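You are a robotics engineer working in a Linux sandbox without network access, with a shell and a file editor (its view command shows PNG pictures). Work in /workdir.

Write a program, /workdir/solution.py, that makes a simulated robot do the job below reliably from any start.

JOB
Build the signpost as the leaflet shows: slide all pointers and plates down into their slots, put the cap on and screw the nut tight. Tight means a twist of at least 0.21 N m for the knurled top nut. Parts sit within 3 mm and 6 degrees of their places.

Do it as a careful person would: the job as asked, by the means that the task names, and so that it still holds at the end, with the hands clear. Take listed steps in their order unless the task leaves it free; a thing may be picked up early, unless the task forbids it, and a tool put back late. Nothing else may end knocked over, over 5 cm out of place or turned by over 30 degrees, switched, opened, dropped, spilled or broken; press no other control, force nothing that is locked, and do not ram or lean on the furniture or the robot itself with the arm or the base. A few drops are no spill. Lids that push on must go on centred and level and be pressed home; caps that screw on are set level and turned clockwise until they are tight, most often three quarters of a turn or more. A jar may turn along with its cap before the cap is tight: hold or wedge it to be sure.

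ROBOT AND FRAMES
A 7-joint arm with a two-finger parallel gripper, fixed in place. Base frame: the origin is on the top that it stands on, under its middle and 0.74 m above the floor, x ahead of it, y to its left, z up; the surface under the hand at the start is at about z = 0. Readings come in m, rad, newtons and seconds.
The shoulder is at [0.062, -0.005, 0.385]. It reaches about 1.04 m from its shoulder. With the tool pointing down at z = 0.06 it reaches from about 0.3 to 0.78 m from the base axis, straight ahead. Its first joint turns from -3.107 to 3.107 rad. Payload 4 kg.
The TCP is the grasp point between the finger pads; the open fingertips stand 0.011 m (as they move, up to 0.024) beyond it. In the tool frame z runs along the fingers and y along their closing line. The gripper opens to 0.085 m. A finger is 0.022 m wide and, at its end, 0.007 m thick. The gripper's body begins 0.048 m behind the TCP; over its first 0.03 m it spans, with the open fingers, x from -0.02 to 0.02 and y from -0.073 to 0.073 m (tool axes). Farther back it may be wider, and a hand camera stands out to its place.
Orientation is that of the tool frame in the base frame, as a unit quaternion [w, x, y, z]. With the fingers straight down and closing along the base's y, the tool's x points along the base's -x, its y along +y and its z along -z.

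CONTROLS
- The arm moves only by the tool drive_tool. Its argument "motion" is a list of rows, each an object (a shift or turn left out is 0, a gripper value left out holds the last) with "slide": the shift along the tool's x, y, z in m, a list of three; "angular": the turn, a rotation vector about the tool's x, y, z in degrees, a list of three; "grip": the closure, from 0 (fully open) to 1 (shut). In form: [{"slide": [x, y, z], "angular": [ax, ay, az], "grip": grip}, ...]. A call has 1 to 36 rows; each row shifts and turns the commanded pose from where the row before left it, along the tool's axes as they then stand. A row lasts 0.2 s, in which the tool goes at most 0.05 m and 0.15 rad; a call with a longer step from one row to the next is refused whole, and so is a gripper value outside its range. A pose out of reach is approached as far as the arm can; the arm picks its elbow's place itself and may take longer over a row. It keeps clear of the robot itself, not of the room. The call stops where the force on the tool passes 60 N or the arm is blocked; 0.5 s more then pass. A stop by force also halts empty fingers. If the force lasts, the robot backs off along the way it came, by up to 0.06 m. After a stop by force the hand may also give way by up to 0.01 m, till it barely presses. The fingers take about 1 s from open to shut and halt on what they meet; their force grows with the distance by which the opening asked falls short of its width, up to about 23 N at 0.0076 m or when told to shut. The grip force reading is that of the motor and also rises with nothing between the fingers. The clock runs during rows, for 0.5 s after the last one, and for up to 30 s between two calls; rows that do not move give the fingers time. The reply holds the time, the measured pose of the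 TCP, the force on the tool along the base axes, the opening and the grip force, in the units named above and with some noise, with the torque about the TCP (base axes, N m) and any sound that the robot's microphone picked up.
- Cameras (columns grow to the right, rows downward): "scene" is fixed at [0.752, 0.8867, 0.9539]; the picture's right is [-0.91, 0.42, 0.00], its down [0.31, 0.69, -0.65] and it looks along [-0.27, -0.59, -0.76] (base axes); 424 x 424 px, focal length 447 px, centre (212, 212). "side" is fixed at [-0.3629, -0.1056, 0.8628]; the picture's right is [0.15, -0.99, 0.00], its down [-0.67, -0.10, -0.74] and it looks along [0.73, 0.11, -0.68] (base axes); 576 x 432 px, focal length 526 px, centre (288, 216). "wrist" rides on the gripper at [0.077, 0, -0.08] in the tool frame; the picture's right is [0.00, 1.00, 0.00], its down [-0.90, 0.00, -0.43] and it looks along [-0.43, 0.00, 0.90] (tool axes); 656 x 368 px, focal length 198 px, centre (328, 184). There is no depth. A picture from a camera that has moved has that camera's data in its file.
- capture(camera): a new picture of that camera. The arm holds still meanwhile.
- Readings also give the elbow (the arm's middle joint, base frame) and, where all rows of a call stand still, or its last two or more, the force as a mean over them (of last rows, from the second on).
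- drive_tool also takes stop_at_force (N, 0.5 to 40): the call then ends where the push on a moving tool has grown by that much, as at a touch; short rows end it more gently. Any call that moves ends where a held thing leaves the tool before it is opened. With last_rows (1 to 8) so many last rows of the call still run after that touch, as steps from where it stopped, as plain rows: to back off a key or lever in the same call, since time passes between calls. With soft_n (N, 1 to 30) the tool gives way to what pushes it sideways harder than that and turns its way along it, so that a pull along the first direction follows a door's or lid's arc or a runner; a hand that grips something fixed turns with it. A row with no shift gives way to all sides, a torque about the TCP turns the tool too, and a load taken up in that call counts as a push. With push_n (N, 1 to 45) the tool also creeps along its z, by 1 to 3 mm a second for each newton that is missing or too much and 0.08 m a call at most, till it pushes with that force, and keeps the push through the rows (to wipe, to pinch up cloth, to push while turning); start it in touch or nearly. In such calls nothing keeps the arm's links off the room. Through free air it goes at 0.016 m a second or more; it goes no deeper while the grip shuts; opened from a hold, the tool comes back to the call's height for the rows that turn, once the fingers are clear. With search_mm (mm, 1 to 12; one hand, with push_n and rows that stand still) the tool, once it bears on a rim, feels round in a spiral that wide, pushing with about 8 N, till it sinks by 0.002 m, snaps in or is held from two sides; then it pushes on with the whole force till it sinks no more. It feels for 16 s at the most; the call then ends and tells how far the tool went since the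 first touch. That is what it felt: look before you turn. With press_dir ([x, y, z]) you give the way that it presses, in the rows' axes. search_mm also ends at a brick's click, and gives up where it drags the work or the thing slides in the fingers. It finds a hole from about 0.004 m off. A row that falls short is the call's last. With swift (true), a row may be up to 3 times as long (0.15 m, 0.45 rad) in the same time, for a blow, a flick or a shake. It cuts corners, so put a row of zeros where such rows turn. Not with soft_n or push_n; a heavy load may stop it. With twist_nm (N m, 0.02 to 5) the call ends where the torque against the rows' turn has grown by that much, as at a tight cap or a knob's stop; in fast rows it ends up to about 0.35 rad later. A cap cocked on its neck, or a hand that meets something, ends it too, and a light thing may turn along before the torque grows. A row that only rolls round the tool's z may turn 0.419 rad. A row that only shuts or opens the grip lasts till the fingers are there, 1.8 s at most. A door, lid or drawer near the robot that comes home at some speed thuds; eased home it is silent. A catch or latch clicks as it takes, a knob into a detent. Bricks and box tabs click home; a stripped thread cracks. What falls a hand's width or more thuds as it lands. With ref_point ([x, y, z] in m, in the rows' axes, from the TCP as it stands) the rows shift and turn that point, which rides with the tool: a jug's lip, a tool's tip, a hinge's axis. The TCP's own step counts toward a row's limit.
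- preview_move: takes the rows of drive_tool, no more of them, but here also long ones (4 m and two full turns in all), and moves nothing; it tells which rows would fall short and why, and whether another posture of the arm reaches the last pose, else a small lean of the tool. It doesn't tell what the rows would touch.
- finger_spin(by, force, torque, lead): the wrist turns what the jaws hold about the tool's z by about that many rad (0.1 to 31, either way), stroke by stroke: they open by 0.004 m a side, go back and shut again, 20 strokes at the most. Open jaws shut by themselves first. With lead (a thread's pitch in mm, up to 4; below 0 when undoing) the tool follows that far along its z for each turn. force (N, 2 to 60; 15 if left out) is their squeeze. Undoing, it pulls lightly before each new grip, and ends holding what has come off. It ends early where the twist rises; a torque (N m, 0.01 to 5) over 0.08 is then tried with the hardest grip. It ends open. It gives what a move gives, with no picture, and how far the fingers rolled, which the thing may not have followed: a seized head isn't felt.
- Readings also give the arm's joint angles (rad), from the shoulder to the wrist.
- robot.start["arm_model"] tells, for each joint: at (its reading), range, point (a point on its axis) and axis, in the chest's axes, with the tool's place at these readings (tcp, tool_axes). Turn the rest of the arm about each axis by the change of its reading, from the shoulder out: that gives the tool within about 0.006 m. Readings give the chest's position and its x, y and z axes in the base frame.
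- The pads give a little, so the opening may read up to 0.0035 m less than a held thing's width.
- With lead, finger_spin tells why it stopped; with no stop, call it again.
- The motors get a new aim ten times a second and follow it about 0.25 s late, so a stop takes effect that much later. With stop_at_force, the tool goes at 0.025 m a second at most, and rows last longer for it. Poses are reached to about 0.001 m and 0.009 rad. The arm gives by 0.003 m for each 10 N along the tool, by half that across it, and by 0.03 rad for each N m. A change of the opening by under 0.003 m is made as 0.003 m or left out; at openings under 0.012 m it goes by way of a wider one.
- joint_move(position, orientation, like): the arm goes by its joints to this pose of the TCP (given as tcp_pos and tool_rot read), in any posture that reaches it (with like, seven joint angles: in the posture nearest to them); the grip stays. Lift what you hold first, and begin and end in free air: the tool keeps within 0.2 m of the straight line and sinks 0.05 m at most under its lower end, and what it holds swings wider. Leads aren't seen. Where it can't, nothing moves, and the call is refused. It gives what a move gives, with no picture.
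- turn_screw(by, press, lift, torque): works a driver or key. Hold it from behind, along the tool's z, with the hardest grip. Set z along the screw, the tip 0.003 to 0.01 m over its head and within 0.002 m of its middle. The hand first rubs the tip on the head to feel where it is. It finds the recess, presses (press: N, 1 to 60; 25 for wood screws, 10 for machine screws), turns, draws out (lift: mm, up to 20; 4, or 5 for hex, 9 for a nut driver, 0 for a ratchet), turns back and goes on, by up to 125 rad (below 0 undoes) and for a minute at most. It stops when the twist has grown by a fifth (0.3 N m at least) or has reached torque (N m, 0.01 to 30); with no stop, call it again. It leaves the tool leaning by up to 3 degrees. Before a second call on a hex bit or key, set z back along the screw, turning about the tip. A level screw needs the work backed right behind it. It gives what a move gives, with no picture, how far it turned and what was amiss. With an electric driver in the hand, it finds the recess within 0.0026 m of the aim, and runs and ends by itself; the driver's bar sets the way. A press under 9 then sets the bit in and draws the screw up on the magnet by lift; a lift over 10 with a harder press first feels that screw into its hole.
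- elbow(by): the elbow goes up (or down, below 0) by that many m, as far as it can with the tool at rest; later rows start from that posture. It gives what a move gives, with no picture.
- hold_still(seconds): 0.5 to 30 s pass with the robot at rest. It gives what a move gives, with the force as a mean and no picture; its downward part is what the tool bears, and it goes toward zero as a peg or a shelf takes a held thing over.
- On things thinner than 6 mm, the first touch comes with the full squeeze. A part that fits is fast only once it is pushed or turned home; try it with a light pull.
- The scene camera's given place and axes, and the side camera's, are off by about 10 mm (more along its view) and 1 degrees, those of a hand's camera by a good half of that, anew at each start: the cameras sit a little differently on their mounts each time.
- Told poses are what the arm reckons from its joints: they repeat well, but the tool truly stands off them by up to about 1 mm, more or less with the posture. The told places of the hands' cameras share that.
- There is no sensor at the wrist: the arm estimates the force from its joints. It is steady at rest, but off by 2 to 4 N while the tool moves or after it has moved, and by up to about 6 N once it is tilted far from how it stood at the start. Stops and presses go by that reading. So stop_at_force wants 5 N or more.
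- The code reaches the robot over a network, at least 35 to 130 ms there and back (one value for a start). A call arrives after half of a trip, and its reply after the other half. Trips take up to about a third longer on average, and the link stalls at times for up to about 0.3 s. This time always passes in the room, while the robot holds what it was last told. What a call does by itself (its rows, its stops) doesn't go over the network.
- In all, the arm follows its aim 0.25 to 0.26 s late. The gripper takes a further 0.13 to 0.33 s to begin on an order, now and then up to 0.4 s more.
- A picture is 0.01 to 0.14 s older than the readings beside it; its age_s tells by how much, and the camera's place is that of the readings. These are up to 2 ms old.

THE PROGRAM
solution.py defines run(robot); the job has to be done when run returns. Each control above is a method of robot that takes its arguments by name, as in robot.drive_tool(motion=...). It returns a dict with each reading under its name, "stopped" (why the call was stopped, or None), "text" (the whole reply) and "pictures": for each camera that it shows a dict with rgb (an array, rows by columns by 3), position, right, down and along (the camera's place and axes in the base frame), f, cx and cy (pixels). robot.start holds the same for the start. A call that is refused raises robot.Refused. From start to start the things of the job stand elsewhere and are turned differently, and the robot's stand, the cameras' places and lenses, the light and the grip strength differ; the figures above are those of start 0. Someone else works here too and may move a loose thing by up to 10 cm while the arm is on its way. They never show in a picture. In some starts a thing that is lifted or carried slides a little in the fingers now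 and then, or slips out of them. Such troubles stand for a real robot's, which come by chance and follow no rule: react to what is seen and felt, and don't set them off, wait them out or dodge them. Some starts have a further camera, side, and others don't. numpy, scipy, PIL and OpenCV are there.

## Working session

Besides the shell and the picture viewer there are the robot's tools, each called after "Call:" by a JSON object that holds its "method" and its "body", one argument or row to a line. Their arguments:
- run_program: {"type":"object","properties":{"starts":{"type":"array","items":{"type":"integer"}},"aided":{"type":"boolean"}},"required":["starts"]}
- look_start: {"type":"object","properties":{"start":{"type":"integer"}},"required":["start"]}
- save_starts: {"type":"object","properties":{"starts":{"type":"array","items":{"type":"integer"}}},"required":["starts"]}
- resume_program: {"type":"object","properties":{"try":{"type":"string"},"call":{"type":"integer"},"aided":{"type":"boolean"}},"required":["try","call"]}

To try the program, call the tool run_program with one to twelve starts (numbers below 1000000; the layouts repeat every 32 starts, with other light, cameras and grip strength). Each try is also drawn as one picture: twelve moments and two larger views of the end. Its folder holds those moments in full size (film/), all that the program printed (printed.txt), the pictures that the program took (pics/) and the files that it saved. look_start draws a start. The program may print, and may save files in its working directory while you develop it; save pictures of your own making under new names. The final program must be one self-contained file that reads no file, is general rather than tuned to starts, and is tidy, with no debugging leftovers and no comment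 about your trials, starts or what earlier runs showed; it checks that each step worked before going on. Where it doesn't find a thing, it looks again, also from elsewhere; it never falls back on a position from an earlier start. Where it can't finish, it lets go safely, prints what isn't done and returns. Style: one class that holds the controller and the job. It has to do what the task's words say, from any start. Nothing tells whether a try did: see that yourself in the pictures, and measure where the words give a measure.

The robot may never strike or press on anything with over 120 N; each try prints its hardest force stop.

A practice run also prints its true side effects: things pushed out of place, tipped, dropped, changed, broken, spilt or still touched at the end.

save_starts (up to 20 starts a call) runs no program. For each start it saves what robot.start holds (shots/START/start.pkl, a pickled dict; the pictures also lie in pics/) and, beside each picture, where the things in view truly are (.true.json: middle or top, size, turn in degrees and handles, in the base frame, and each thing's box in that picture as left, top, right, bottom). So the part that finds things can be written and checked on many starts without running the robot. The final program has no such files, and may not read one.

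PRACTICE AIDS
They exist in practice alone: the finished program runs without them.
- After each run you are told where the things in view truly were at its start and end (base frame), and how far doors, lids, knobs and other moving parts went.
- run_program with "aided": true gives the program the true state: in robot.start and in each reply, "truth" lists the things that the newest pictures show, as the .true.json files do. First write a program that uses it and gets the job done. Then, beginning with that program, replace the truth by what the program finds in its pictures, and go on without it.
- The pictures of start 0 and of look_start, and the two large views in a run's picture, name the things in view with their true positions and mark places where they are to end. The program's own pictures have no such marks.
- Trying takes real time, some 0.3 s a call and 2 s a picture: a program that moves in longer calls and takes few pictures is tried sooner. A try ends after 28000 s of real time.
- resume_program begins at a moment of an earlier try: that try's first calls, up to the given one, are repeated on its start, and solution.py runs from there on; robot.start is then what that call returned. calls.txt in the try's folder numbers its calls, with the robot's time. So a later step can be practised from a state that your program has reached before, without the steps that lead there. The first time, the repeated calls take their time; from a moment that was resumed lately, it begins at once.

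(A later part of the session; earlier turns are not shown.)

```bash
cd /workdir; cat src/d_arm.py src/e_ctrl.py
```

```text
# ---------------------------------------------------------------- the arm

def arm_model(start):
    """The joints' axes at the start's readings, in the base frame, and what the closed-form solver needs."""
    told = start['arm_model']
    chest = frame(start['chest axes'], start['chest position'])
    axes = unit(np.array(told['axis']) @ chest[:3, :3].T)
    arm = SimpleNamespace(at=np.array(told['at']), limits=np.array(told['range']), points=apply(chest, told['point']),
                          axes=axes, cross=np.array([np.cross(np.eye(3), a) for a in axes]),
                          tool=chest @ frame(told['tool_axes'], told['tcp']))
    tool, joints, _ = forward(arm, np.zeros(7))
    arm.shoulder = np.r_[joints[0, 0, :2], joints[0, 1, 2]]
    arm.upper, arm.fore, arm.hand = np.diff(np.r_[joints[0, [1, 3, 5], 2], tool[0, 2, 3]])
    arm.upright = tool[0, :3, :3]
    return arm


def forward(arm, angles):
    """For rows of joint angles: the tool's poses, and the joints' points and axes."""
    change = np.atleast_2d(angles) - arm.at
    moved = np.tile(np.eye(4), (len(change), 1, 1))
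    points, axes = np.empty((2, len(change), 7, 3))
    for j, (point, cross) in enumerate(zip(arm.points, arm.cross)):
        points[:, j] = moved[:, :3, :3] @ point + moved[:, :3, 3]
        axes[:, j] = moved[:, :3, :3] @ arm.axes[j]
        angle = change[:, j, None, None]
        moved[:, :3, :3] = moved[:, :3, :3] @ (np.eye(3) + np.sin(angle) * cross + (1 - np.cos(angle)) * cross @ cross)
        moved[:, :3, 3] = points[:, j] - moved[:, :3, :3] @ point
    return moved @ arm.tool, points, axes


def settle(arm, poses, angles, steps=8):
    """The joint angles near the given ones that reach the poses, and by how far they miss."""
    angles = np.atleast_2d(angles).copy()
    for _ in range(steps):
        tool, points, axes = forward(arm, angles)
        twist = Rotation.from_matrix(poses[..., :3, :3] @ tool[:, :3, :3].transpose(0, 2, 1)).as_rotvec()
        error = np.c_[poses[..., :3, 3] - tool[:, :3, 3], 0.3 * twist]
        rates = np.concatenate([np.cross(axes, tool[:, None, :3, 3] - points), 0.3 * axes], 2)
        pull = np.linalg.solve(rates.transpose(0, 2, 1) @ rates + 1e-4 * np.eye(6), error[..., None])
        angles += np.clip((rates @ pull)[..., 0], -0.3, 0.3)
    return angles, np.linalg.norm(error, axis=1)


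def postures(arm, poses, swivel, flip):
    """Closed-form joint angles with the elbow swung out of the vertical by swivel, leaving out the small
    offsets of the links. flip (1 or -1) picks the wrist's side. Rows out of reach have a straight elbow."""
    reach = poses[:, :3, 3] - arm.hand * poses[:, :3, 2] - arm.shoulder
    length = np.linalg.norm(reach, axis=1)
    way = unit(reach)
    above = unit(UP - way * way[:, 2:])
    lift = np.arccos(np.clip((arm.upper ** 2 + length ** 2 - arm.fore ** 2) / (2 * arm.upper * length), -1, 1))
    aside = np.cos(swivel)[:, None] * above + np.sin(swivel)[:, None] * np.cross(way, above)
    upper = np.cos(lift)[:, None] * way + np.sin(lift)[:, None] * aside
    ahead = np.where((upper[:, :2] * way[:, :2]).sum(1) < 0, -1, 1)
    first, second = np.arctan2(ahead * upper[:, 1], ahead * upper[:, 0]), ahead * np.arccos(upper[:, 2].clip(-1, 1))
    fore = Rotation.from_euler('ZY', np.c_[first, second]).inv().apply(unit(reach - arm.upper * upper))
    third, fourth = -np.arctan2(fore[:, 1], fore[:, 0]), np.arccos(fore[:, 2].clip(-1, 1))
    elbow = Rotation.from_euler('ZY', np.c_[first, second]) * Rotation.from_euler('ZY', np.c_[-third, fourth])
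    wrist = elbow.inv().as_matrix() @ poses[:, :3, :3] @ arm.upright.T
    return np.c_[first, second, third, fourth, -np.arctan2(flip * wrist[:, 1, 2], flip * wrist[:, 0, 2]),
                 flip * np.arccos(wrist[:, 2, 2].clip(-1, 1)), -np.arctan2(flip * wrist[:, 2, 1], -flip * wrist[:, 2, 0])]


def strain(arm, angles):
    """How awkward postures are: 0 well inside the joints' ranges, infinite outside them."""
    room = np.minimum(angles - arm.limits[:, 0] - [0, 0, 0, 0.17, 0, 0, 0], arm.limits[:, 1] - angles)
    return np.where(room.min(-1) > 0.03, (np.maximum(0, 1 - room / 0.4) ** 2).sum(-1), np.inf)


def box(pose, low, high):
    """An obstacle: the box from low to high (mm) in the frame of the pose."""
    low, high = np.array(low) / 1000, np.array(high) / 1000
    return SimpleNamespace(local=inverse(pose @ shift(*(low + high) / 2)), half=(high - low) / 2)


def gaps(balls, boxes):
    """For rows of balls: each row's least gap to any of the boxes, up to FAR."""
    def distance(points, obstacle):
        out = np.abs(apply(obstacle.local, points)) - obstacle.half
        return np.sqrt((np.maximum(out, 0) ** 2).sum(-1)) + np.minimum(out.max(-1), 0)
    middle = balls[..., :3].mean(1)
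    size = (np.linalg.norm(balls[..., :3] - middle[:, None], axis=2) + balls[..., 3]).max(1)
    least = np.full(len(balls), FAR)
    for obstacle in boxes:
        near = distance(middle, obstacle) - size < least
        if near.any():
            least[near] = np.minimum(least[near], (distance(balls[near, :, :3], obstacle) - balls[near, :, 3]).min(1))
    return least


def carried(poses, balls):
    """Balls of the tool frame, placed at each of the poses."""
    centres = apply_each(poses, balls[:, :3])
    return np.concatenate([centres, np.broadcast_to(balls[:, 3:], (*centres.shape[:2], 1))], 2)


def arm_balls(points):
    """The arm as balls, from its joints' points; the first six are the upper arm and the elbow."""
    links = [(1, 3, s, 0.058) for s in (0.2, 0.36, 0.52, 0.68, 0.84)] + [(3, 5, 0, 0.072)]
    links += [(3, 5, s, 0.052) for s in (0.2, 0.4, 0.6, 0.8)] + [(5, 6, 0, 0.057)]
    links += [(5, 6, s, 0.045) for s in (0.25, 0.5, 0.75)]
    a, b, share, radius = np.array(links).T
    centres = points[:, a.astype(int)] * (1 - share[:, None]) + points[:, b.astype(int)] * share[:, None]
    return np.concatenate([centres, np.broadcast_to(radius[:, None], (*centres.shape[:2], 1))], 2)


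FAR = 0.08
ROBOT_STAND = [box(np.eye(4), (-105, -145, 0), (120, 225, 103)), box(np.eye(4), (-85, 145, 0), (-15, 215, 1500))]
ROBOT_COLUMN = box(np.eye(4), (5, -55, 0), (115, 55, 440))
TABLE = box(np.eye(4), (-3000, -3000, -1000), (3000, 3000, 0))


# ---------------------------------------------------------------- the controller and the job

BACK = 0.05                     # the hand's straight way to a part and away from it
LIFT = 0.045                    # a part's straight way up from the table
HOVER = 0.03                    # and down to the post
REGRASP = 4                     # what setting a part down to grasp it anew counts among the costs

Setback = RuntimeError          # a step did not work: the job looks again and takes another go at it


class SignpostBuilder:
    """The controller and the job."""

    def __init__(self, robot):
        self.robot = robot
        self.arm = arm_model(robot.start)
        self.chance = np.random.default_rng(0)
        self.read(robot.start)
        self.aim = self.tool                    # the commanded pose
        self.mount = None                       # the hand camera's pose in the tool frame
        self.post = None
        self.room = [TABLE]                     # what never moves, as boxes
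        self.things = {}                        # where the other things were last seen
        self.done = []
        self.held = None                        # the part in the hand, its pose in the tool frame and its hold
        self.in_hand = None
        self.hold = None

    # ------------------------------------------------------------ moving

    def read(self, reply):
        w, x, y, z = reply['tool_rot']
        self.tool = frame(Rotation.from_quat([x, y, z, w]).as_matrix().T, reply['tcp_pos'])
        self.angles = np.array(reply['joint angles'])
        self.opening = reply['width']
        self.reply = reply
        return reply

    def drive(self, poses, step=0.02, **options):
        """Go straight from pose to pose. Tells why the arm stopped short, or None."""
        rows, at = [], self.aim
        for goal in poses:
            change = step_of(inverse(at) @ goal)
            count = int(np.ceil(max(np.linalg.norm(change[:3]) / step, np.linalg.norm(change[3:]) / 0.1, 1)))
            rows += [at @ nudge(change * (k + 1) / count) for k in range(count)]
            at = goal
        for first in range(0, len(rows), 36):
            part = rows[first:first + 36]
            steps = [step_of(inverse(a) @ b) for a, b in zip([self.aim] + part, part)]
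            motion = [{'slide': s[:3].tolist(), 'angular': np.degrees(s[3:]).tolist()} for s in steps]
            stopped = self.read(self.robot.drive_tool(motion=motion, **options))['stopped']
            if stopped or np.abs(step_of(inverse(part[-1]) @ self.tool) / [1, 1, 1, 8, 8, 8]).max() > 0.006:
                self.aim = self.tool
                return stopped or 'it fell short'
            self.aim = part[-1]
        return None

    def move(self, *poses, **options):
        """Drive through free air."""
        stopped = self.drive(poses, **options)
        if stopped:
            raise Setback(f'the arm stopped: {stopped}')

    def set_fingers(self, opening):
        self.read(self.robot.drive_tool(motion=[{'grip': float(np.clip(1 - opening / 0.085, 0, 1))}]))

    def obstacles(self, without=(), things=None):
        boxes = list(self.room)
        for name, pose in (self.things if things is None else things).items():
            if name != self.held and name not in without:
                boxes += [box(pose, *bounds) for bounds in BULK[kind_of(name)]]
        return boxes

    def own_balls(self):
        """The hand and its load as balls in the tool frame."""
        balls = hand_balls(self.opening)
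        return np.vstack([balls, carried(self.in_hand[None], BALLS[kind_of(self.held)])[0]]) if self.held else balls

    def arm_gap(self, angles, boxes, balls):
        """The least gap of the arm's links to the boxes, and of the hand's balls to the arm itself."""
        tool, points, _ = forward(self.arm, angles)
        links, hand = arm_balls(points), carried(tool, balls[::3])
        own = np.linalg.norm(hand[:, :, None, :3] - links[:, None, :9, :3], axis=3)
        own = (own - hand[:, :, None, 3] - links[:, None, :9, 3]).min((1, 2))
        return np.min([gaps(links[:, :10], boxes + ROBOT_STAND), gaps(links[:, 10:], boxes + ROBOT_STAND),
                       gaps(links[:, 6:], [ROBOT_COLUMN]), own], 0)

    @staticmethod
    def hand_gap(poses, boxes, balls):
        return gaps(carried(poses, balls), boxes + ROBOT_STAND + [ROBOT_COLUMN])

    def posture_costs(self, chains):
        """For chains of tool poses that are driven in one posture: all postures' joint angles, and their costs."""
        count, length = chains.shape[:2]
        angles, costs = [], []
        for swivel, flip in product((0, 0.35, -0.35, 0.7, -0.7), (1, -1)):
            chain = postures(self.arm, chains.reshape(-1, 4, 4), np.full(count * length, swivel), flip)
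            chain = chain.reshape(count, length, 7)
            jump = np.abs(np.diff(chain, axis=1, prepend=chain[:, :1])).max((1, 2))
            angles.append(chain)
            costs.append(np.where(jump < 1.2, strain(self.arm, chain).max(1), np.inf) + abs(swivel) + (flip < 0))
        return np.stack(angles, 1), np.stack(costs, 1)

    def reach_costs(self, chains, costs):
        """The costs of the chains with that of their best posture, not yet minding what the arm may meet."""
        costs = np.array(costs, float)
        open_ = np.isfinite(costs)
        if open_.any():
            costs[open_] += self.posture_costs(chains[open_])[1].min(1)
        return costs

    def choose(self, chains, costs, boxes, balls, travel_cost=0.1):
        """The cheapest chain of tool poses that the arm can follow: its index and first joint angles, or None."""
        indices = np.flatnonzero(np.isfinite(costs))
        if not len(indices):
            return None
        angles, extra = self.posture_costs(chains[indices])
        total = extra + np.asarray(costs)[indices, None] + travel_cost * np.abs(angles[:, :, 0] - self.angles).max(2)
        order = np.argsort(total, axis=None)[:min(np.isfinite(total).sum(), 1200)]
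        for first in range(0, len(order), 40):
            index, posture = np.unravel_index(order[first:first + 40], total.shape)
            exact, miss = settle(self.arm, chains[indices[index]].reshape(-1, 4, 4), angles[index, posture].reshape(-1, 7))
            fine = (miss < 5e-4) & np.isfinite(strain(self.arm, exact)) & (self.arm_gap(exact, boxes, balls) > 0.008)
            for k in np.flatnonzero(fine.reshape(len(index), -1).all(1)):
                return indices[index[k]], exact[k * chains.shape[1]]
        return None

    def route(self, goal):
        """Joint angles to pass, from where the arm is to the goal, that keep it and its load clear of everything."""
        boxes, balls = self.obstacles(), self.own_balls()
        ends = np.array([self.angles, goal])

        def gap_at(angles):
            tool = forward(self.arm, angles)[0]
            return tool[:, :3, 3], np.minimum(self.hand_gap(tool, boxes, balls), self.arm_gap(angles, boxes, balls))
        end_places, end_gaps = gap_at(ends)

        def free(a, b):
            count = int(np.abs((b - a) * [3, 3, 2, 2, 1.2, 1.2, 0.6]).sum() / 0.08) + 2
            places, gap = gap_at(np.linspace(a, b, count))
            needed = end_gaps - 0.003 + 0.1 * np.linalg.norm(places[:, None] - end_places, axis=2)
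            return (gap >= np.minimum(needed.min(1), 0.025)).all()

        def raised(angles, height):
            pose = forward(self.arm, angles)[0][0]
            outward = np.linalg.norm(pose[:2, 3]) - np.clip(np.linalg.norm(pose[:2, 3]), 0.4, 0.55)
            pose[:3, 3] += height * (UP - 1.5 * outward * unit(pose[:3, 3] * [1, 1, 0]))
            return np.clip(settle(self.arm, pose, angles, 5)[0][0], *(self.arm.limits + [0.05, -0.05]).T)

        if free(*ends):
            return [goal]
        first, last = ([end] + [r for r in (raised(end, h) for h in (0.06, 0.12, 0.2, 0.3)) if free(end, r)]
                       for end in ends)
        for _, i, j in sorted((i + j, i, j) for i in range(len(first)) for j in range(len(last)))[1:]:
            if free(first[i], last[j]):
                return [first[i]][:i] + [last[j]][:j] + [goal]
        for attempt in range(150):
            via = (first[-1] + last[-1]) / 2 + self.chance.normal(size=7) * (0.15 + attempt * 0.006)
            if np.isfinite(strain(self.arm, via)) and free(first[-1], via) and free(via, last[-1]):
                return [first[-1], via, last[-1], goal]
        return None

    def travel(self, pose, corners):
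        """Bring the tool to the pose, by way of these joint angles."""
        stops = [self.angles]
        for corner in corners:
            count = int(np.abs((corner - stops[-1]) * [1, 1, 1, 1, 0.7, 0.7, 0.4]).max() / 0.9) + 1
            stops += list(np.linspace(stops[-1], corner, count + 1)[1:])
        for k, angles in enumerate(stops[1:], 2):
            target = pose if k == len(stops) else forward(self.arm, angles)[0][0]
            x, y, z, w = Rotation.from_matrix(target[:3, :3]).as_quat().tolist()
            try:
                reply = self.robot.joint_move(position=target[:3, 3].tolist(), orientation=[w, x, y, z],
                                              like=angles.tolist())
            except self.robot.Refused:
                return False
            self.read(reply)
            self.aim = self.tool if reply['stopped'] else target
            if reply['stopped']:
                raise Setback(f'the arm stopped: {reply["stopped"]}')
        return True

    def go_to_best(self, chains, costs, travel_cost=0.1):
        """Travel to the start of the cheapest of these chains that the arm can get to and follow. Gives its index."""
        costs = np.array(costs, float)
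        for _ in range(6):
            choice = self.choose(chains, costs, self.obstacles(), self.own_balls(), travel_cost)
            if choice is None:
                break
            index, goal = choice
            corners = self.route(goal)
            if corners and self.travel(chains[index, 0], corners):
                return index
            costs[index] = np.inf
        raise Setback('no clear way for the arm')

    def go_to_free(self, poses, costs):
        clear = self.hand_gap(poses, self.obstacles(), self.own_balls()) > 0.025
        return self.go_to_best(poses[:, None], np.where(clear, costs, np.inf), 0.3)
```

```bash
cd /workdir; cat src/f_look.py
```

```text
    # ------------------------------------------------------------ looking

    def look(self):
        """A picture of the hand's camera."""
        view = make_view(self.robot.capture(camera='wrist')['pictures']['wrist'])
        if self.mount is None:
            self.mount = inverse(self.tool) @ view.pose
        view.tool, view.pose = self.tool, self.tool @ self.mount
        paint(view.clear, view, [apply(view.tool, part) for part in finger_outlines(self.opening)], 0)
        view.clear = cv2.erode(view.clear, np.ones((5, 5)) if self.post is not None else np.ones((25, 25)))
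        return view

    def look_at(self, target, distance, dislike=None):
        """A picture of the target from about that distance. dislike gives a cost for each place of the camera."""
        eyes, costs = [], []
        for side, slant, stretch in product(range(0, 360, 20), (12, 25, 38, 50, 62), (1, 1.3, 1.7)):
            eyes.append(shift(*target) @ turn('z', side) @ turn('y', slant) @ shift(z=distance * stretch))
            costs.append(slant / 40 + 3 * (stretch - 1))
        eyes = np.array(eyes)
        costs = costs + (dislike(eyes[:, :3, 3]) if dislike else np.zeros(len(eyes)))
        rolls = np.array([turn('x', 180) @ turn('z', roll) @ turn('x', -17) for roll in range(30, 360, 60)])
        poses = (eyes[:, None] @ rolls @ inverse(self.mount)).reshape(-1, 4, 4)
        self.go_to_free(poses, np.repeat(costs, len(rolls)) + np.arccos(-poses[:, 2, 2].clip(-1, 1)))
        return self.look()

    def look_closely(self, name, pose, earlier=()):
        """A picture that shows the thing's face unhidden, from another side than the earlier pictures."""
        shape, (length, _), _, rests = KINDS[kind_of(name)]
        middle, marks = apply(pose, rests[0].middle), apply(pose, shape.core[::3])
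        face = {'pointer': pose[:3, 1], 'plate': pose[:3, 0]}.get(kind_of(name), UP)
        screens = [(POST, self.post), (ROBOT, np.eye(4))]
        screens += [(KINDS[kind_of(n)][0], p) for n, p in self.things.items() if n != name and n in STEPS]

        def dislike(eyes):
            ways = unit(eyes - middle)
            hidden = [np.any([blocked(s, p, eye, marks, 0.99) for s, p in screens], 0).mean() for eye in eyes]
            same = sum(np.maximum(0, 1 - np.linalg.norm(ways - unit(v.pose[:3, 3] - middle), axis=1) / 0.9)
                       for v in earlier)
            return 6 * np.array(hidden) + 4 * np.maximum(0, 0.55 - np.abs(ways @ face)) + 4 * same
        return self.look_at(middle, 0.17 + 0.35 * length, dislike)

    def find_post(self):
        """Find the post, tell its front by the slots, and learn on it how the hand's camera truly sits."""
        views = [make_view(self.robot.capture(camera='scene')['pictures']['scene']), self.look()]
        roll = -np.sign(self.angles[6] + 1e-3) * np.radians(100)
        for _ in range(3):
            for place, votes in post_sites(views):
                if votes > 0.4 or (len(views) == 4 and votes > 0.05):
                    try:
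                        return self.inspect_post(place)
                    except Setback:
                        self.room = [TABLE]
            angles = np.r_[self.angles[:6], np.clip(self.angles[6] + roll, -2.8, 2.8)]
            self.travel(forward(self.arm, angles)[0][0], [angles])
            views.append(self.look())
        raise Setback('the post was not found')

    def over_post(self, place, height, degrees):
        """Take the upright hand over a place, with its camera on the side of one of these bearings."""
        poses = np.array([shift(*place[:2], height) @ turn('z', d) @ shift(x) @ turn('x', 180)
                          for x in (-0.02, 0.01) for d in degrees])
        self.go_to_free(poses, np.repeat([0, 0.5], len(degrees)))
        return self.look()

    def inspect_post(self, place):
        self.room = [TABLE, box(shift(*place), (-70, -70, 0), (70, 70, 255))]
        views = [self.over_post(place, 0.34, range(0, 360, 20))]
        post, match = post_in(views[0], shift(*place), 0.045, range(0, 360, 5))
        if match < 0.3:
            raise Setback('no post here')
        bearing = heading(self.aim)
        for offset in sorted((90, 180, 270), reverse=bool(self.angles[6] > 0)):
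            try:
                views.append(self.over_post(post[:2, 3], 0.305, bearing + offset + np.array([0, 10, -10])))
            except Setback:
                continue
        views.append(self.over_post(post[:2, 3], 0.42, heading(self.aim) + np.array([0, 15, -15])))
        mount, post, match = calibrate(views, self.mount, post, rough=True)
        if match < 0.35:
            raise Setback('no post here')
        self.mount, self.post = mount, post
        wall = box(post, (-2000, 1000 * BENCH[1] - 10, 0), (2000, 1000, 2000))
        self.room = [TABLE, wall] + [box(post, *bounds) for bounds in BULK['post']]
        return views

    def refine_post(self, views):
        """Slanted views of the post's top settle what the upright ones leave open."""
        top, slanted = apply(self.post, [0, 0, POST_TOP]), []
        for side in (30, 150, 270):
            wanted = apply(self.post @ shift(z=POST_TOP) @ turn('z', side) @ turn('y', 55), 0.13 * UP)
            slanted.append(self.look_at(top, 0.13, lambda eyes: 40 * np.linalg.norm(eyes - wanted, axis=1)))
        self.mount, self.post, _ = calibrate(views + slanted, self.mount, self.post, rough=False)

    def table_only(self, views, but=None):
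        """The views with all blanked out that is known not to be the thing asked for, or a base of it."""
        views = without(without(views, ROBOT, np.eye(4)), POST, self.post)
        if but == 'leaflet':
            return views
        views = without(views, BENCH_TOP, self.post, outside=True)
        for name, pose in self.things.items():
            if name not in (but, self.held) and (kind_of(name) not in ('rack', 'stand') or kind_of(but) == 'rack'):
                views = without(views, KINDS[kind_of(name)][0], pose)
        return views

    def search(self, name, views):
        """The thing's pose in these views and its likeness there. Its last place and its neighbours give hints."""
        hints = [self.things[name] @ shift(*KINDS[kind_of(name)][3][0].middle)] if name in self.things else []
        if name in ('plate stand', 'house name plate') and not hints and 'snowflake plate' in self.things:
            apart = 0.045 if name == 'plate stand' else 0.09
            hints = [self.things['snowflake plate'] @ shift(0.005, side * apart) for side in (1, -1)]
        across = 90 * (kind_of(name) in ('plate', 'stand'))
        hints = [shift(*hint[:2, 3]) @ turn('z', heading(hint) + across) for hint in hints]
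        return find(self.table_only(views, name), name, self.post, self.chance, hints)

    def survey(self, views, names):
        """Look over both halves of the table, and note where these things are."""
        views = list(views)
        for side in sorted((-1, 1), key=lambda s: np.linalg.norm(apply(self.post, [s, 0, 0]) - self.tool[:3, 3])):
            try:
                views.append(self.look_at(apply(self.post, [0.3 * side, self.chance.uniform(-0.12, 0.02), 0]), 0.42))
            except Setback:
                continue
        for name in names:
            score, pose = self.search(name, views)
            if score > 0.25:
                self.things[name] = pose
            else:
                self.things.pop(name, None)
        return views

    def locate(self, name):
        """Measure a part's pose from close by, and look for it if it is not where it was."""
        for _ in range(4):
            if name in self.things:
                before = self.things[name]
                views = [self.look_closely(name, before)]
                views.append(self.look_closely(name, before, views))
                score, pose = self.search(name, views)
                if score > 0.35:
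                    if kind_of(name) == 'pointer' and abs(pose[2, 2]) > 0.7:
                        pose = pose @ turn('x', 180 * (pose[2, 2] < 0))
                    elif kind_of(name) == 'pointer':
                        pose = pose @ turn('x', 180 * (reads_upright(self.table_only(views, name), name, pose) < 0))
                    self.things[name] = pose
                    middle = KINDS[kind_of(name)][3][0].middle
                    if np.linalg.norm(apply(pose, middle) - apply(before, middle)) < 0.05:
                        return views
                    continue
            self.survey([], [name])
        raise Setback(f'the {name} was not found')

    def gauge(self):
        """Measure how the held part sits between the fingers. Gives the picture."""
        kind, view = kind_of(self.held), self.look()
        self.check_grip()
        shape = FINE.get(kind, KINDS[kind][0])
        pads = view.tool @ shift(z=0.006)
        own = inverse(pads) @ view.tool @ self.in_hand
        sigma = np.array([0.004, 0.0007, 0.004, 0.01, 0.1, 0.01])

        def score(pose, poses):
            return contrast([view], shape, colour_of(self.held), pose, poses) + edge_match(view, shape, pose, poses)
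        starts = [np.zeros(6)] + [climb(score, pads, own, sigma * wide, self.chance) for wide in (0.5, 1.5)]
        fits = [fit(shape, pads @ own, [view], sigma / 2, (3, 2, 1.5, 1.2), about=pads, start=start)
                for start in starts]
        scores = [score(pose, pose[None])[0] - 0.05 * (k > 0) for k, pose in enumerate(fits)]
        self.in_hand = inverse(view.tool) @ fits[np.argmax(scores)]
        return view

    def sight_post(self, view):
        """By how much this picture shows the post shifted: the arm's own small errors differ with its posture."""
        screens = [(KINDS[kind_of(self.held)][0], view.tool @ self.in_hand)]
        screens += [(KINDS[kind_of(name)][0], self.things[name]) for name in self.done]
        seen = fit(POST, self.post, [view], np.array([0.0006, 0.0006, 0, 0, 0, 0]), (2.5, 1.5, 1.2),
                   pair=lambda *given: sharp_edges(*given, screens))
        return seen[:3, 3] - self.post[:3, 3]

    def height_in_slot(self, name):
        """How far above its seat a look shows the part, or None if it isn't on the post."""
        shape, seat = KINDS[kind_of(name)][0], self.post @ seat_of(name)
        view = self.look_closely(name, seat)
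        heights = np.arange(-0.002, rise_of(name), 0.001)
        poses = np.array([shift(z=h) @ seat for h in heights])
        scores = (contrast([view], shape, colour_of(name), seat, poses)
                  + edge_match(view, shape, seat, poses, [(POST, self.post)]))
        return heights[scores.argmax()] if scores.max() > 0.5 else None
```

```bash
cd /workdir; cat src/g_job.py
```

```text
    # ------------------------------------------------------------ planning

    def pick_costs(self, name, pose, boxes):
        """For each hold on the part at this pose: the tool's poses before, at and after the grasp, and a cost."""
        kind = kind_of(name)
        holds = HOLDS[kind]
        at = pose @ holds.tipped @ holds.grip
        tips = np.array([(x, y, 1) for x in (-0.011, 0.011) for y in (-0.5, 0.5)])
        tips = tips * np.c_[np.ones(len(at)), holds.width + 0.01, fingertip(holds.width)][:, None]
        lift = np.maximum(0, 0.0005 - at[:, 2, 3] - (tips @ at[:, 2, :3, None])[..., 0].min(1))
        at[:, 2, 3] += lift
        costs = np.where(lift <= holds.spare + 0.001, holds.cost + 80 * lift, np.inf)
        if pose[2, 2] < 0.95 or apply(pose, [[0, 0, 0], [0.18, 0, 0]])[:, 2].min() > 0.036:
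            costs[holds.tipped[:, 2, 2] < 1] = np.inf
        itself = [box(pose, *bounds) for bounds in BULK[kind]]
        others = [b for b in boxes if b is not TABLE]
        for gape in np.unique(holds.gape):
            rows = np.flatnonzero((holds.gape == gape) & np.isfinite(costs))
            if len(rows):
                balls, shut = hand_balls(gape), hand_balls(holds.width[rows[0]])
                gap = np.min([self.hand_gap(at[rows] @ shift(z=-back), others, balls) for back in (0, 0.025, BACK)]
                             + [self.hand_gap(shift(z=up) @ at[rows], others, shut) for up in (0, LIFT)]
                             + [gaps(carried(at[rows], balls[PAD_BALLS:]), [TABLE] + itself) + 0.001,
                                gaps(carried(at[rows], balls[:PAD_BALLS]), [TABLE] + itself) + 0.006], 0)
                costs[rows] += np.where(gap > 0.002, 3 * np.maximum(0, 1 - gap / 0.012) ** 2, np.inf)
        return np.stack([at @ shift(z=-BACK), at, shift(z=LIFT) @ at], 1), costs

    def sight_cost(self, kind, grip):
        """How badly the hand's camera sees, in this grip, the T that has to go into the slot."""
        if kind in ('cap', 'nut'):
            return 0
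        camera = grip @ self.mount
        ends = apply(inverse(camera), [(0.004 + 0.005 * (kind == 'plate'), 0, UNDERSIDE[kind] * s) for s in (1, -1)])
        angles = np.degrees(np.arctan2(ends[:, 1], ends[:, 2]))
        if angles.min() < -38 or angles.max() > (6 if kind == 'pointer' else 28):
            return np.inf
        return (abs(camera[0, 3]) / camera[2, 3] + max(0, 3 - np.ptp(angles)) / 2
                + (max(0, grip[0, 3] - 0.04) / 0.03) ** 1.5)

    def ways_in(self, name, grips, gape):
        """Chains of tool poses that take the part down the post in these grips: the chains, their costs,
        the grip and the seat of each, and how far above that seat the hand lets go."""
        kind, rise = kind_of(name), rise_of(name)
        turns = {'cap': range(0, 360, 90), 'nut': range(0, 360, 30)}.get(kind, [0])
        shorts = [s for s in (0, 0.012, 0.025, 0.05, 0.075, 0.1, 0.125) if s == 0 or s < rise - 0.04]
        ways = list(product(range(len(grips)), [seat_of(name) @ turn('z', t) for t in turns], shorts))
        chains = np.array([[shift(z=h) @ self.post @ seat @ grips[k] for h in (rise + HOVER, rise, short, short)]
                           for k, seat, short in ways])
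        chains[:, 3] = chains[:, 3] @ shift(z=-BACK)
        boxes, balls = self.obstacles([name]), hand_balls(gape)
        gap = np.min([self.hand_gap(chains[:, k], boxes, balls[PAD_BALLS:]) for k in range(4)]
                     + [self.hand_gap(chains[:, 2], boxes, balls[:PAD_BALLS]) + 0.003], 0)
        sight = [self.sight_cost(kind, grip) for grip in grips]
        costs = np.array([sight[k] + 15 * short + 0.3 * (short > 0) for k, _, short in ways])
        return chains, np.where(gap > 0.004, costs + np.maximum(0, 1 - gap / 0.012), np.inf), ways

    def working_costs(self, name):
        """For each hold: what it costs to fit the part to the post in it."""
        holds = HOLDS[kind_of(name)]
        rows = np.flatnonzero(holds.fits)
        chains, costs, ways = self.ways_in(name, holds.grip[rows], holds.gape[rows[0]])
        costs, owners = self.reach_costs(chains, costs), np.array([way[0] for way in ways])
        boxes, balls = self.obstacles([name]), hand_balls(holds.gape[rows[0]])
        best = np.full(len(holds.fits), np.inf)
        for k, row in enumerate(rows):
            choice = self.choose(chains, np.where(owners == k, costs, np.inf), boxes, balls, 0)
            if choice:
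                best[row] = costs[choice[0]]
        return best

    def stance_costs(self, name):
        """For each hold: what it costs to set the part down from it."""
        kind = kind_of(name)
        holds = HOLDS[kind]
        costs = []
        for k, stance in enumerate(STANCES[kind]):
            gap = np.zeros(len(holds.gape))
            for gape in np.unique(holds.gape):
                rows = holds.gape == gape
                gap[rows] = gaps(carried(stance @ holds.grip[rows], hand_balls(gape)), [TABLE])
            slant = np.arccos(-(stance @ holds.grip)[:, 2, 2].clip(-1, 1))
            costs.append(np.where((gap > 0.001) & (slant < 1.65), 2 * k + 0.3 * slant, np.inf))
        return np.min(costs, 0)

    def with_sign(self, names):
        """The things as they will stand once these parts are on the post."""
        return {**self.things, **{name: self.post @ seat_of(name) for name in names}}

    def in_the_way(self, name):
        """A loose part that this one would land on or shut in, or None."""
        after = self.with_sign([name])
        fall = [box(shift(z=up) @ after[name], *bounds) for up in (0, 0.05) for bounds in BULK[kind_of(name)]]
        for other in STEPS:
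            if other != name and other not in self.done and other in self.things:
                gap = gaps(carried(self.things[other][None], BALLS[kind_of(other)]), fall)[0]
                if gap < 0.012 or (gap < FAR and self.can_pick(other, self.things) > self.can_pick(other, after)):
                    return other
        return None

    def can_pick(self, name, things):
        boxes = self.obstacles([name], things)
        chains, costs = self.pick_costs(name, self.things[name], boxes)
        costs += self.stance_costs(name)
        return self.choose(chains, np.where(costs < 4, costs, np.inf), boxes, hand_balls(0.05), 0) is not None

    def parking_costs(self, name, working):
        """Ways to set the held part down where it can be taken up well: chains of tool poses, costs and its poses."""
        kind, grip = kind_of(name), inverse(self.in_hand)
        holds = HOLDS[kind]
        earlier = list(STEPS)[:list(STEPS).index(name)]
        now, later = self.obstacles(), self.obstacles(things=self.with_sign(earlier))
        others = [b for b in now + later if b is not TABLE]
        spots = apply(self.post, np.insert(grid_of((BENCH[0] - 0.12, 0.05), (BENCH[1] - 0.12, 0.05)), 2, 0, axis=1))
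        spots = spots[np.abs(np.linalg.norm(spots, axis=1) - 0.52) < 0.24]
        balls = hand_balls(holds.gape[self.hold])
        stance = next((s for s in STANCES[kind] if gaps(carried((s @ grip)[None], balls), [TABLE])[0] > -0.002
                       and (s @ grip)[2, 2] < 0.15), STANCES[kind][0])
        poses = np.array([shift(*spot) @ turn('z', t) @ stance for spot in spots for t in range(0, 360, 30)])
        room = self.hand_gap(poses, others, BALLS[kind])
        poses, room = poses[room > 0.025], room[room > 0.025]
        at = poses @ grip
        chains = np.stack([shift(z=LIFT) @ at, at, at @ shift(z=-BACK)], 1)
        gap = np.min([self.hand_gap(chains[:, k], [b for b in now if b is not TABLE], balls) for k in range(3)], 0)
        costs = np.where(gap > 0.012, 2 * (1 - room / FAR) + np.linalg.norm(at[:, :3, 3] - self.tool[:3, 3], axis=1), np.inf)
        again = np.full(len(poses), 8.0)
        for row in np.argsort(working + holds.cost)[:min(12, np.isfinite(working).sum())]:
            at, opened = poses @ holds.grip[row], hand_balls(holds.gape[row])
            if gaps(carried(at[:1], opened[PAD_BALLS:]), [TABLE])[0] > 0.004:
                clear = (self.hand_gap(at, others, opened) > 0.015) & np.isfinite(costs)
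                again = np.minimum(again, self.reach_costs(np.stack([at @ shift(z=-BACK), at], 1),
                                                           np.where(clear, working[row], np.inf)))
        return chains, costs + again, poses

    # ------------------------------------------------------------ handling

    def check_grip(self):
        """Make sure that the part is still between the fingers."""
        name, width = self.held, HOLDS[kind_of(self.held)].width[self.hold]
        if not 0.5 * width < self.opening < width + 0.004 or self.opening < width - 0.006:
            self.held = None
            raise Setback(f'the {name} is not in the hand')

    def pick(self, name, views, extra):
        """Grasp and lift the part, in the best hold by its own cost and the extra one."""
        kind = kind_of(name)
        holds, shape = HOLDS[kind], KINDS[kind][0]
        chains, costs = self.pick_costs(name, self.things[name], self.obstacles([name]))
        choice = self.choose(chains, costs + extra, self.obstacles(), hand_balls(0.05))
        if choice is None:
            raise Setback(f'no hold on the {name} is in reach')
        self.set_fingers(holds.gape[choice[0]])
        hold = self.go_to_best(chains, np.where(holds.gape == holds.gape[choice[0]], costs + extra, np.inf))
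        last = self.table_only([self.look()], name)
        pose = polish(self.table_only(views, name) + last, name, self.things[name])[1]
        if best_views(last, shape, pose, 1) and likeness(last, shape, colour_of(name), pose) < 0.15:
            raise Setback(f'the {name} has been moved')
        self.things[name] = pose
        before, at, lifted = self.pick_costs(name, pose, self.obstacles([name]))[0][hold]
        self.move(before)
        stopped = self.drive([at], step=0.005, stop_at_force=8)
        if stopped and np.linalg.norm(self.tool[:3, 3] - at[:3, 3]) > 0.003:
            self.drive([before])
            raise Setback(f'the hand met something on its way to the {name}')
        self.set_fingers(0)
        self.held, self.hold = name, hold
        self.in_hand = inverse(self.tool) @ pose @ holds.tipped[hold]
        self.in_hand = self.squared(self.in_hand, inverse(holds.grip[hold]))
        try:
            self.check_grip()
        except Setback:
            self.set_fingers(holds.gape[hold])
            self.drive([before])
            raise
        self.move(lifted, step=0.008, stop_at_force=15)
        self.gauge()

    @staticmethod
    def squared(in_hand, nominal):
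        """The pose in the hand once the pads have centred the part and turned it parallel to themselves."""
        step = step_of(in_hand @ inverse(nominal))
        return nudge(step * [1, 0, 1, 0, 1, 0]) @ nominal

    def let_go(self, pose):
        """Open the hand on a part that now rests at this pose, and draw back from it."""
        name = self.held
        self.set_fingers(HOLDS[kind_of(name)].gape[self.hold])
        self.things[name], self.held = pose, None
        self.move(self.aim @ shift(z=-BACK), step=0.01)

    def park(self, working):
        """Set the held part down on a free spot of the table."""
        name = self.held
        chains, costs, poses = self.parking_costs(name, working)
        pose = poses[self.go_to_best(chains, costs, 0.3)]
        self.gauge()
        at = pose @ inverse(self.in_hand)
        self.move(shift(z=0.02) @ at)
        self.move(shift(z=0.005) @ at, step=0.004, stop_at_force=8)
        self.drive([shift(z=-0.0025) @ at], step=0.001, stop_at_force=5)
        self.check_grip()
        self.let_go(pose)

    def fetch(self, name):
        """Take the part in a hold that suits the post, setting it down to grasp it anew where that is needed."""
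        for _ in range(4):
            working = self.working_costs(name)
            if self.held is None:
                views = self.locate(name)
                self.pick(name, views, np.minimum(working, REGRASP + self.stance_costs(name)))
            if working[self.hold] < REGRASP + 3:
                return
            self.park(working)
        raise Setback(f'no good hold on the {name}')

    def clear_away(self, name):
        """Move a part to a spot where it will not be in the way."""
        views = self.locate(name)
        self.pick(name, views, self.stance_costs(name))
        self.park(self.working_costs(name))

    def feel_in(self, seat, depth):
        """Lower the held part by small steps, steered by eye and pressing only lightly, until it has gone in by
        that depth. Tells whether it has."""
        kind = kind_of(self.held)
        mouth, foot = shift(z=rise_of(self.held)) @ seat, shift(z=UNDERSIDE[kind])
        press = np.clip(0.085e-3 / max(abs(inverse(self.in_hand)[0, 3]), 0.01), 0.0012, 0.0017)
        sightings, lowest, stuck = [], np.inf, 0
        while stuck < 7:
            if len(sightings) < 3:
                sightings.append(self.sight_post(self.look()))
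            goal = shift(*np.mean(sightings, 0)) @ self.post @ mouth @ foot
            error = step_of(inverse(goal) @ self.tool @ self.in_hand @ foot)
            if error[2] < -depth:
                return True
            stuck = 0 if error[2] < lowest - 0.0004 else stuck + 1
            lowest = min(lowest, error[2])
            lead = (self.aim[:3, 3] - self.tool[:3, 3]) @ goal[:3, :3]
            change = -error * (1 if error[2] > 0.008 else 0.5)
            if error[2] < 0.002:
                change[:2] = np.clip(change[:2] + lead[:2], -0.001, 0.001) - lead[:2]
            change[2] = -lead[2] - max(press, 0.7 * (error[2] - 0.002))
            aim = goal @ nudge(change) @ inverse(goal) @ self.aim
            ring = [shift(*0.0003 * stuck * np.array([np.cos(a), np.sin(a)])) @ aim
                    for a in np.arange(8) * np.pi / 3] if stuck > 1 else []
            self.move(*ring, aim, step=0.005)
            self.check_grip()
        return False

    def fit_in(self, name):
        """Take the held part to the post and slide it down into its place."""
        kind = kind_of(name)
        chains, costs, ways = self.ways_in(name, [inverse(self.in_hand)], HOLDS[kind].gape[self.hold])
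        _, seat, short = ways[self.go_to_best(chains, costs)]
        for _ in range(4):
            self.gauge()
            self.move(shift(z=rise_of(name) + HOVER) @ self.post @ seat @ inverse(self.in_hand))
            if self.feel_in(seat, {'cap': rise_of(name) - 0.002, 'nut': 0.005}.get(kind, 0.005)):
                break
            self.move(shift(z=HOVER) @ self.aim, step=0.01)
        else:
            raise Setback(f'the {name} would not go in')
        if kind == 'nut':
            short = NUT_START - NUT_SEAT
        left = (self.aim @ self.in_hand)[2, 3] - seat[2, 3] - short
        self.drive([shift(z=-left - 0.001) @ self.aim], step=0.005, stop_at_force=7)
        self.let_go(self.post @ seat)

    def screw_tight(self, name):
        """Turn the nut, which sits on the stud, down on the cap until its twist says that it is tight."""
        gape, turns = HOLDS['nut'].gape[0], 0
        for _ in range(8):
            height = max(NUT_SEAT, NUT_START - PITCH * turns) + fingertip(0.03) + 0.004
            at = np.array([self.post @ shift(z=height) @ turn('z', t) @ turn('x', 180) for t in range(0, 360, 15)])
            self.set_fingers(gape)
            self.move(shift(z=0.04) @ self.aim) if turns else None
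            chains = np.stack([shift(z=0.04) @ at, at], 1)
            angles, costs = self.posture_costs(chains)
            roll = np.abs(angles[np.arange(len(at)), costs.argmin(1), 0, 6])
            self.move(at[self.go_to_best(chains, roll)], step=0.008, stop_at_force=8)
            reply = self.read(self.robot.finger_spin(by=15, torque=TWIST, lead=1000 * PITCH))
            self.aim = self.tool
            turns += reply['fingers rolled'] / (2 * np.pi)
            if reply['stopped']:
                break
        tight = 'torque asked' in (reply['stopped'] or '')
        if tight:
            self.read(self.robot.finger_spin(by=0.5, torque=1.4 * TWIST, lead=1000 * PITCH))
            self.aim = self.tool
        self.set_fingers(gape)
        self.move(shift(z=BACK) @ self.aim)
        if not tight:
            raise Setback(f'the {name} did not come tight')

    def build(self, name):
        """One part of the leaflet's steps."""
        while self.held is None and (other := self.in_the_way(name)):
            self.clear_away(other)
        self.fetch(name)
        self.fit_in(name)
        if kind_of(name) == 'nut':
            self.screw_tight(name)
        height = self.height_in_slot(name)
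        if height is None or height > 0.002:
            raise Setback(f'the {name} is not in its place: {height}')
        self.done.append(name)

    def recover(self):
        """After a setback: get the hand into free air, and see whether it still holds its part."""
        self.drive([shift(z=0.04) @ self.aim], step=0.01, stop_at_force=10)
        if self.held:
            try:
                self.check_grip()
            except Setback:
                pass
        if not self.held:
            self.set_fingers(0.05)

    def work(self):
        views = self.find_post()
        self.survey(views, SURVEY_ORDER)
        self.refine_post(views)
        for name in STEPS:
            for _ in range(4):
                try:
                    self.build(name)
                    break
                except Setback as setback:
                    self.report(setback)
                    self.recover()
            else:
                return

    def report(self, setback):
        print(setback)
```

```bash
cd /workdir; cat dev/lib.py dev/trace.py dev/debug.py dev/full.py dev/gset.py dev/gev.py dev/mkres.py mk.sh nt.sh; ls runs | tail -20; ls /tmp/*.pkl
```

```text
import sys,glob,pickle,json,time,types
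sys.path.insert(0,'/workdir')
exec(''.join(open(f).read() for f in sorted(glob.glob('/workdir/src/*.py'))))
from tools import mosaic
def truth_pose(t):
    k=kind_of(t['name']); p=shift(*t['centre'])@turn('z',t['yaw'])
    return p@{'pointer':shift(-.1025),'plate':shift(-.0055),'cap':shift(z=-.008),'nut':shift(z=-.0125)}.get(k,np.eye(4))
def run_dir(s):
    return sorted(glob.glob(f'/workdir/runs/00[6-9]_start{s}'))[0]
def load(s):
    d=run_dir(s) if isinstance(s,int) else s; s=int(d.split('start')[-1].strip('/')); L=pickle.load(open(d+'/log.pkl','rb')); L['dir']=d
    if 'start' not in L: L['start']=pickle.load(open(f'/workdir/shots/{s}/start.pkl','rb'))
    fs=sorted([f for f in glob.glob(d+'/pics/*.png') if '/000_' not in f],key=lambda f:int(f.split('/')[-1].split('_')[0]))
    assert len(fs)==len(L['views']),(len(fs),len(L['views']))
    for p,f in zip(L['views'],fs): p['rgb']=cv2.imread(f)[...,::-1].copy(); p['file']=f
    return L
def wrist_view(L,p):
    v=make_view(p); r=p['reply'] or L['start']; v.opening=r['width']; w,x,y,z=r['tool_rot']; v.tool=frame(Rotation.from_quat([x,y,z,w]).as_matrix().T,r['tcp_pos'])
    v.pose=v.pose@L['lens'] if 'lens' in L else v.tool@L['mount']
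    paint(v.clear,v,[apply(v.tool,q) for q in finger_outlines(v.opening)],0); v.clear=cv2.erode(v.clear,np.ones((5,5)))
    v.n=p['n']
    return v
class Fake:
    def __init__(s,start): s.start=start
def overlay(v,items,box_=None,scale=6):
    im=np.clip(v.rgb[...,::-1],0,255).astype(np.uint8)
    x0,y0,x1,y1=box_ or (0,0,im.shape[1],im.shape[0])
    im=cv2.resize(im[y0:y1,x0:x1],None,fx=scale,fy=scale,interpolation=cv2.INTER_CUBIC)
    for it in items:
        shape,pose=it[:2]; col=it[2] if len(it)>2 else (0,255,0)
        _,px,_=seen_edges(v,shape,pose,it[3] if len(it)>3 else ())
        for p in px: cv2.circle(im,(int(((p[0]-x0+.5)*scale-.5)*16),int(((p[1]-y0+.5)*scale-.5)*16)),16 if scale>1.5 else 8,col,-1,cv2.LINE_AA,4)
    return im
def mm(step): return np.round(np.array(step)*[1e3,1e3,1e3,57.3,57.3,57.3],2)
np.set_printoptions(suppress=True,linewidth=200)
def state(L,n):
    b=SignpostBuilder(Fake(L['start'])); k=min(k for k in L['snaps'] if k>n) if max(L['snaps'])>n else max(L['snaps']); b.__dict__.update(L['snaps'][k]); b.room[0]=TABLE; return b
def pic(L,n):
    return wrist_view(L,[p for p in L['views'] if p['n']==n][0])
import traceback
np.set_printoptions(suppress=True,linewidth=200)
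def mm(step): return np.round(np.array(step)*[1e3,1e3,1e3,57.3,57.3,57.3],1)
def middle_of(n,P): return apply(P,{'pointer':[.1025,0,0],'plate':[.0055,0,0],'cap':[0,0,.008],'nut':[0,0,.0125],'rack':[0,0,.014],'stand':[0,0,.013],'leaflet':[0,0,.1325]}[kind_of(n)])
def versus(b,n,P):
    t=b.robot.truth.get(n)
    if P is None: return 'None'
    if t is None: return str((middle_of(n,P)*1000).round())
    per={'cap':90,'nut':1e-9,'stand':180}.get(kind_of(n),360)
    return 'd%s yaw%.0f tilt%.0f/%s'%(((middle_of(n,P)-t['centre'])*1000).round().astype(int),(heading(P)-t['yaw']+per/2)%per-per/2,angle_between(P[:3,2],UP),t['tilt'])
def hs(kind,h):
    H=HOLDS[kind]; g=H.grip[h]; z=-g[:3,2]
    return '(x%.0f z%.0f l%.0f%s%s%s)'%(g[0,3]*1000,g[2,3]*1000,np.degrees(np.arctan2(z[0],np.hypot(z[1],z[2]))),'' if H.fits[h] else '*',' edge' if kind=='pointer' and H.width[h]>.01 else '',' tip' if H.tipped[h,2,2]<1 else '')
def wrap(name,after):
    f=getattr(SignpostBuilder,name)
    def g(b,*a,**k):
        r=f(b,*a,**k)
        try: after(b,r,*a,**k)
        except Exception: note(traceback.format_exc())
        return r
    setattr(SignpostBuilder,name,g)
def snap(b):
    return {k:(dict(v) if isinstance(v,dict) else list(v) if isinstance(v,list) else v) for k,v in vars(b).items() if k in('post','mount','things','done','held','in_hand','hold','room','aim')}
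SNAPS={}
NOMINAL=frame([[0,1,0],[-.903,0,-.4297],[-.4297,0,.903]],[.077,0,-.08])
wrap('find_post',lambda b,r:note(b.robot.n,'post',b.post[:2,3].round(4),round(heading(b.post),1),'lens',mm(step_of(inverse(NOMINAL)@b.mount))))
wrap('refine_post',lambda b,r,v:note(b.robot.n,'post',b.post[:2,3].round(4),round(heading(b.post),1),'lens',mm(step_of(inverse(NOMINAL)@b.mount))))
wrap('survey',lambda b,r,v,names:note(b.robot.n,'survey',*['| '+n[:5]+' '+versus(b,n,b.things.get(n)) for n in names]))
wrap('locate',lambda b,r,n:note(b.robot.n,'locate',n,versus(b,n,b.things.get(n))))
wrap('gauge',lambda b,r:note(b.robot.n,' gauge',hs(kind_of(b.held),b.hold),'w',b.opening,mm(step_of(b.in_hand@HOLDS[kind_of(b.held)].grip[b.hold])),versus(b,b.held,r.tool@b.in_hand)))
wrap('let_go',lambda b,r,P:note(b.robot.n,' let go'))
wrap('height_in_slot',lambda b,r,n:note(b.robot.n,'height',n,r,versus(b,n,b.post@seat_of(n))))
IN=[None]
_feel=SignpostBuilder.feel_in
def feel(b,seat,depth):
    IN[0]=seat; IN[1:]=[[]]
    try: return _feel(b,seat,depth)
    finally:
        IN[0]=None; note(b.robot.n,'  steps',len(IN[1]),'sight',*SIGHT); SIGHT.clear()
        for l in IN[1]: print('         .',l,file=NOTES)
SignpostBuilder.feel_in=feel
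SIGHT=[]
wrap('sight_post',lambda b,r,v:SIGHT.append((r@(b.post@IN[0])[:3,:3]*1000).round(1)[:2]))
def stepped(b,r):
    if IN[0] is None: return
    foot=shift(z=UNDERSIDE[kind_of(b.held)]); G=b.post@shift(z=rise_of(b.held))@IN[0]@foot
    IN[1].append('%d %s lag%s F%s'%(b.robot.n,mm(step_of(inverse(G)@b.tool@b.in_hand@foot)),((b.tool[:3,3]-b.aim[:3,3])@G[:3,:3]*1000).round(1),(np.array(b.reply['force'])@G[:3,:3]).round(1)))
wrap('check_grip',stepped)
SignpostBuilder.report=lambda b,e:note(b.robot.n,'SETBACK',e,'@',' '.join(f.name for f in traceback.extract_tb(e.__traceback__) if f.name not in('g','feel')))
wrap('park',lambda b,r,w:note(b.robot.n,' parked'))
wrap('in_the_way',lambda b,r,n:r and note(b.robot.n,'in the way of',n,':',r))
_read=SignpostBuilder.read
def read_(b,reply):
    SNAPS[getattr(b.robot,'n',0)]=snap(b); return _read(b,reply)
SignpostBuilder.read=read_
def finish(b):
    save({'post':b.post,'mount':b.mount,'truth':b.robot.truth,'snaps':SNAPS,'start':{k:v for k,v in b.robot.start.items() if k not in('pictures','truth')}}); note('end',len(b.done))


# ======== dev only
import pickle, time
LOG=[]
T0=time.time()
NOTES=open('notes.txt','w')
def note(*a): print('[%4.0f|%4.0f]'%(LAST.get('clock',0),time.time()-T0),*a,file=NOTES,flush=True)
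LAST={}
class Spy:
    def __init__(s,r): s.r=r; s.start=r.start; s.Refused=r.Refused; s.n=0; s.truth={t['name']:t for t in r.start.get('truth',[])}
    def __getattr__(s,name):
        def call(**k):
            try: rep=getattr(s.r,name)(**k)
            except s.r.Refused as e:
                note('REFUSED',name,e); raise
            s.n+=1
            if 'clock' in rep: LAST.update(rep)
            for t in rep.get('truth',[]): s.truth[t['name']]=t
            if name=='capture':
                p=dict(list(rep['pictures'].values())[0]); p['cam']=k['camera']; p['n']=s.n; p['truth']=rep.get('truth'); p['reply']={a:b for a,b in LAST.items() if a not in('pictures','truth','text')}
                p['rgb']=None; LOG.append(p)
            if rep.get('sound') or 'sound' in rep.get('text',''): note('call',s.n,'SOUND',[l for l in rep['text'].split('\n') if 'sound' in l])
            if rep.get('stopped'): note('call',s.n,name,'STOPPED',rep['stopped'])
            return rep
        return call
def save(extra):
    pickle.dump({'views':LOG,**extra},open('log.pkl','wb'))
def run(robot):
    b=SignpostBuilder(Spy(robot))
    try: b.work()
    except Exception: note(traceback.format_exc())
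    finally: finish(b)
exec(open('/workdir/dev/lib.py').read())
import re,os
def gather(pattern):
    out=[]
    for d in sorted(glob.glob('/workdir/runs/'+pattern)):
        if not os.path.exists(d+'/log.pkl'): continue
        L=load(d)
        for l in open(d+'/notes.txt'):
            m=re.match(r'\[.*?\] (\d+)  gauge',l)
            if not m: continue
            n=int(m.group(1)); b=state(L,n); p=[p for p in L['views'] if p['n']==n]
            if not p or b.held is None: continue
            t=[t for t in p[0]['truth'] or [] if t['name']==b.held]
            if not t: continue
            L['mount']=b.mount; v=wrist_view(L,p[0]); v.rgb=v.rgb.astype(np.uint8)
            out.append(dict(run=d.split('/')[-1],n=n,view=v,name=b.held,grip=HOLDS[kind_of(b.held)].grip[b.hold],in_hand=b.in_hand,truth=t[0],mount=b.mount))
    return out
if __name__=='__main__':
    S=gather(sys.argv[1]); print(len(S)); pickle.dump(S,open(sys.argv[2],'wb'))
exec(open('/workdir/dev/lib.py').read())
S=sum((pickle.load(open(f,'rb')) for f in sys.argv[1].split(',')),[])
exec(sys.argv[2])
rng=np.random.default_rng(1); t0=time.time(); allE={}
for s in S:
    k=kind_of(s['name'])
    if k=='pointer' and abs(s['grip'][1,1])<.9: continue
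    v=SimpleNamespace(**vars(s['view'])); v.rgb=v.rgb.astype(np.float32); t=s['truth']
    mid={'pointer':.1025,'plate':.0055}.get(k,0); midz={'cap':.008,'nut':.0125}.get(k,0)
    cam=(s['grip']@s['mount'])[0,3]*1000
    outs=[]
    for trial in range(3):
        st=[rng.normal()*.0015,0,rng.normal()*.002,0,rng.normal()*.06*(k!='nut'),0] if trial else [0]*6
        G=v.tool@shift(z=.008)@nudge(st)@shift(z=-.008)@inverse(s['grip'])
        P=between_fingers(v,s['name'],G)
        d=(apply(P,[mid,0,midz])-t['centre'])@P[:3,:3]*1000; tilt=angle_between(P[:3,2],UP)
        pitch=-np.degrees(np.arcsin(P[2,0])); e=tilt-min(t['tilt'],180-t['tilt'])
        outs.append((d[0],d[2],e))
    outs=np.array(outs); bad=(np.abs(outs)>[2,4,1.4]).any(1)
    allE.setdefault(k+('' if k!='pointer' else ' back' if cam<-10 else ' other'),[]).append(outs)
    if bad.any(): print(s['run'],s['n'],s['name'][:6],'cam %.0f'%cam,'tilt',t['tilt'],*outs.round(1))
for k,E in allE.items(): E=np.vstack(E); print(k,len(E),np.median(E,0).round(2),np.percentile(np.abs(E),90,axis=0).round(2),(np.abs(E)>[2,4,1.4]).any(1).sum())
print(time.time()-t0)
import sys,pickle,base64,glob
exec(open('/workdir/dev/lib.py').read())
def build(run,n,script,done=()):
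    L=pickle.load(open(f'/workdir/runs/{run}/log.pkl','rb'))
    k=max(k for k in L['snaps'] if k<=n); state={'snap':L['snaps'][k],'start':L['start']}
    src=''.join(open(f).read() for f in sorted(glob.glob('/workdir/src/*.py')))+open('/workdir/dev/debug.py').read()+open('/workdir/dev/trace.py').read()
    src+='\nimport base64\nSTATE=pickle.loads(base64.b64decode(%r))\n'%base64.b64encode(pickle.dumps(state))
    src+='''
def resumed(robot):
    robot.start={**STATE['start'],**robot.start}
    spy=Spy(robot); spy.n=%d; b=SignpostBuilder(spy); b.__dict__.update(STATE['snap']); b.aim=b.tool; b.room[0]=TABLE
    return b
'''%n
    open('/workdir/solution.py','w').write(src+open(script).read()); print('snap',k,state['snap']['held'],state['snap']['done'])
build(sys.argv[1],int(sys.argv[2]),sys.argv[3])
#!/bin/sh
cd /workdir; cat src/*.py dev/debug.py dev/trace.py "$@" > solution.py; python -m py_compile solution.py
#!/bin/sh
grep -v '^         \.' runs/$1/notes.txt | cut -c1-${2:-210}
010_start0
011_start0
012_start0
013_start0
014_start0
015_start0
015_start1
015_start7
015_start8
016_start0
017_start0
018_start0
019_start0
020_start0
021_start0
021_start1
021_start2
021_start4
021_start7
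021_start8
/tmp/g021.pkl
```

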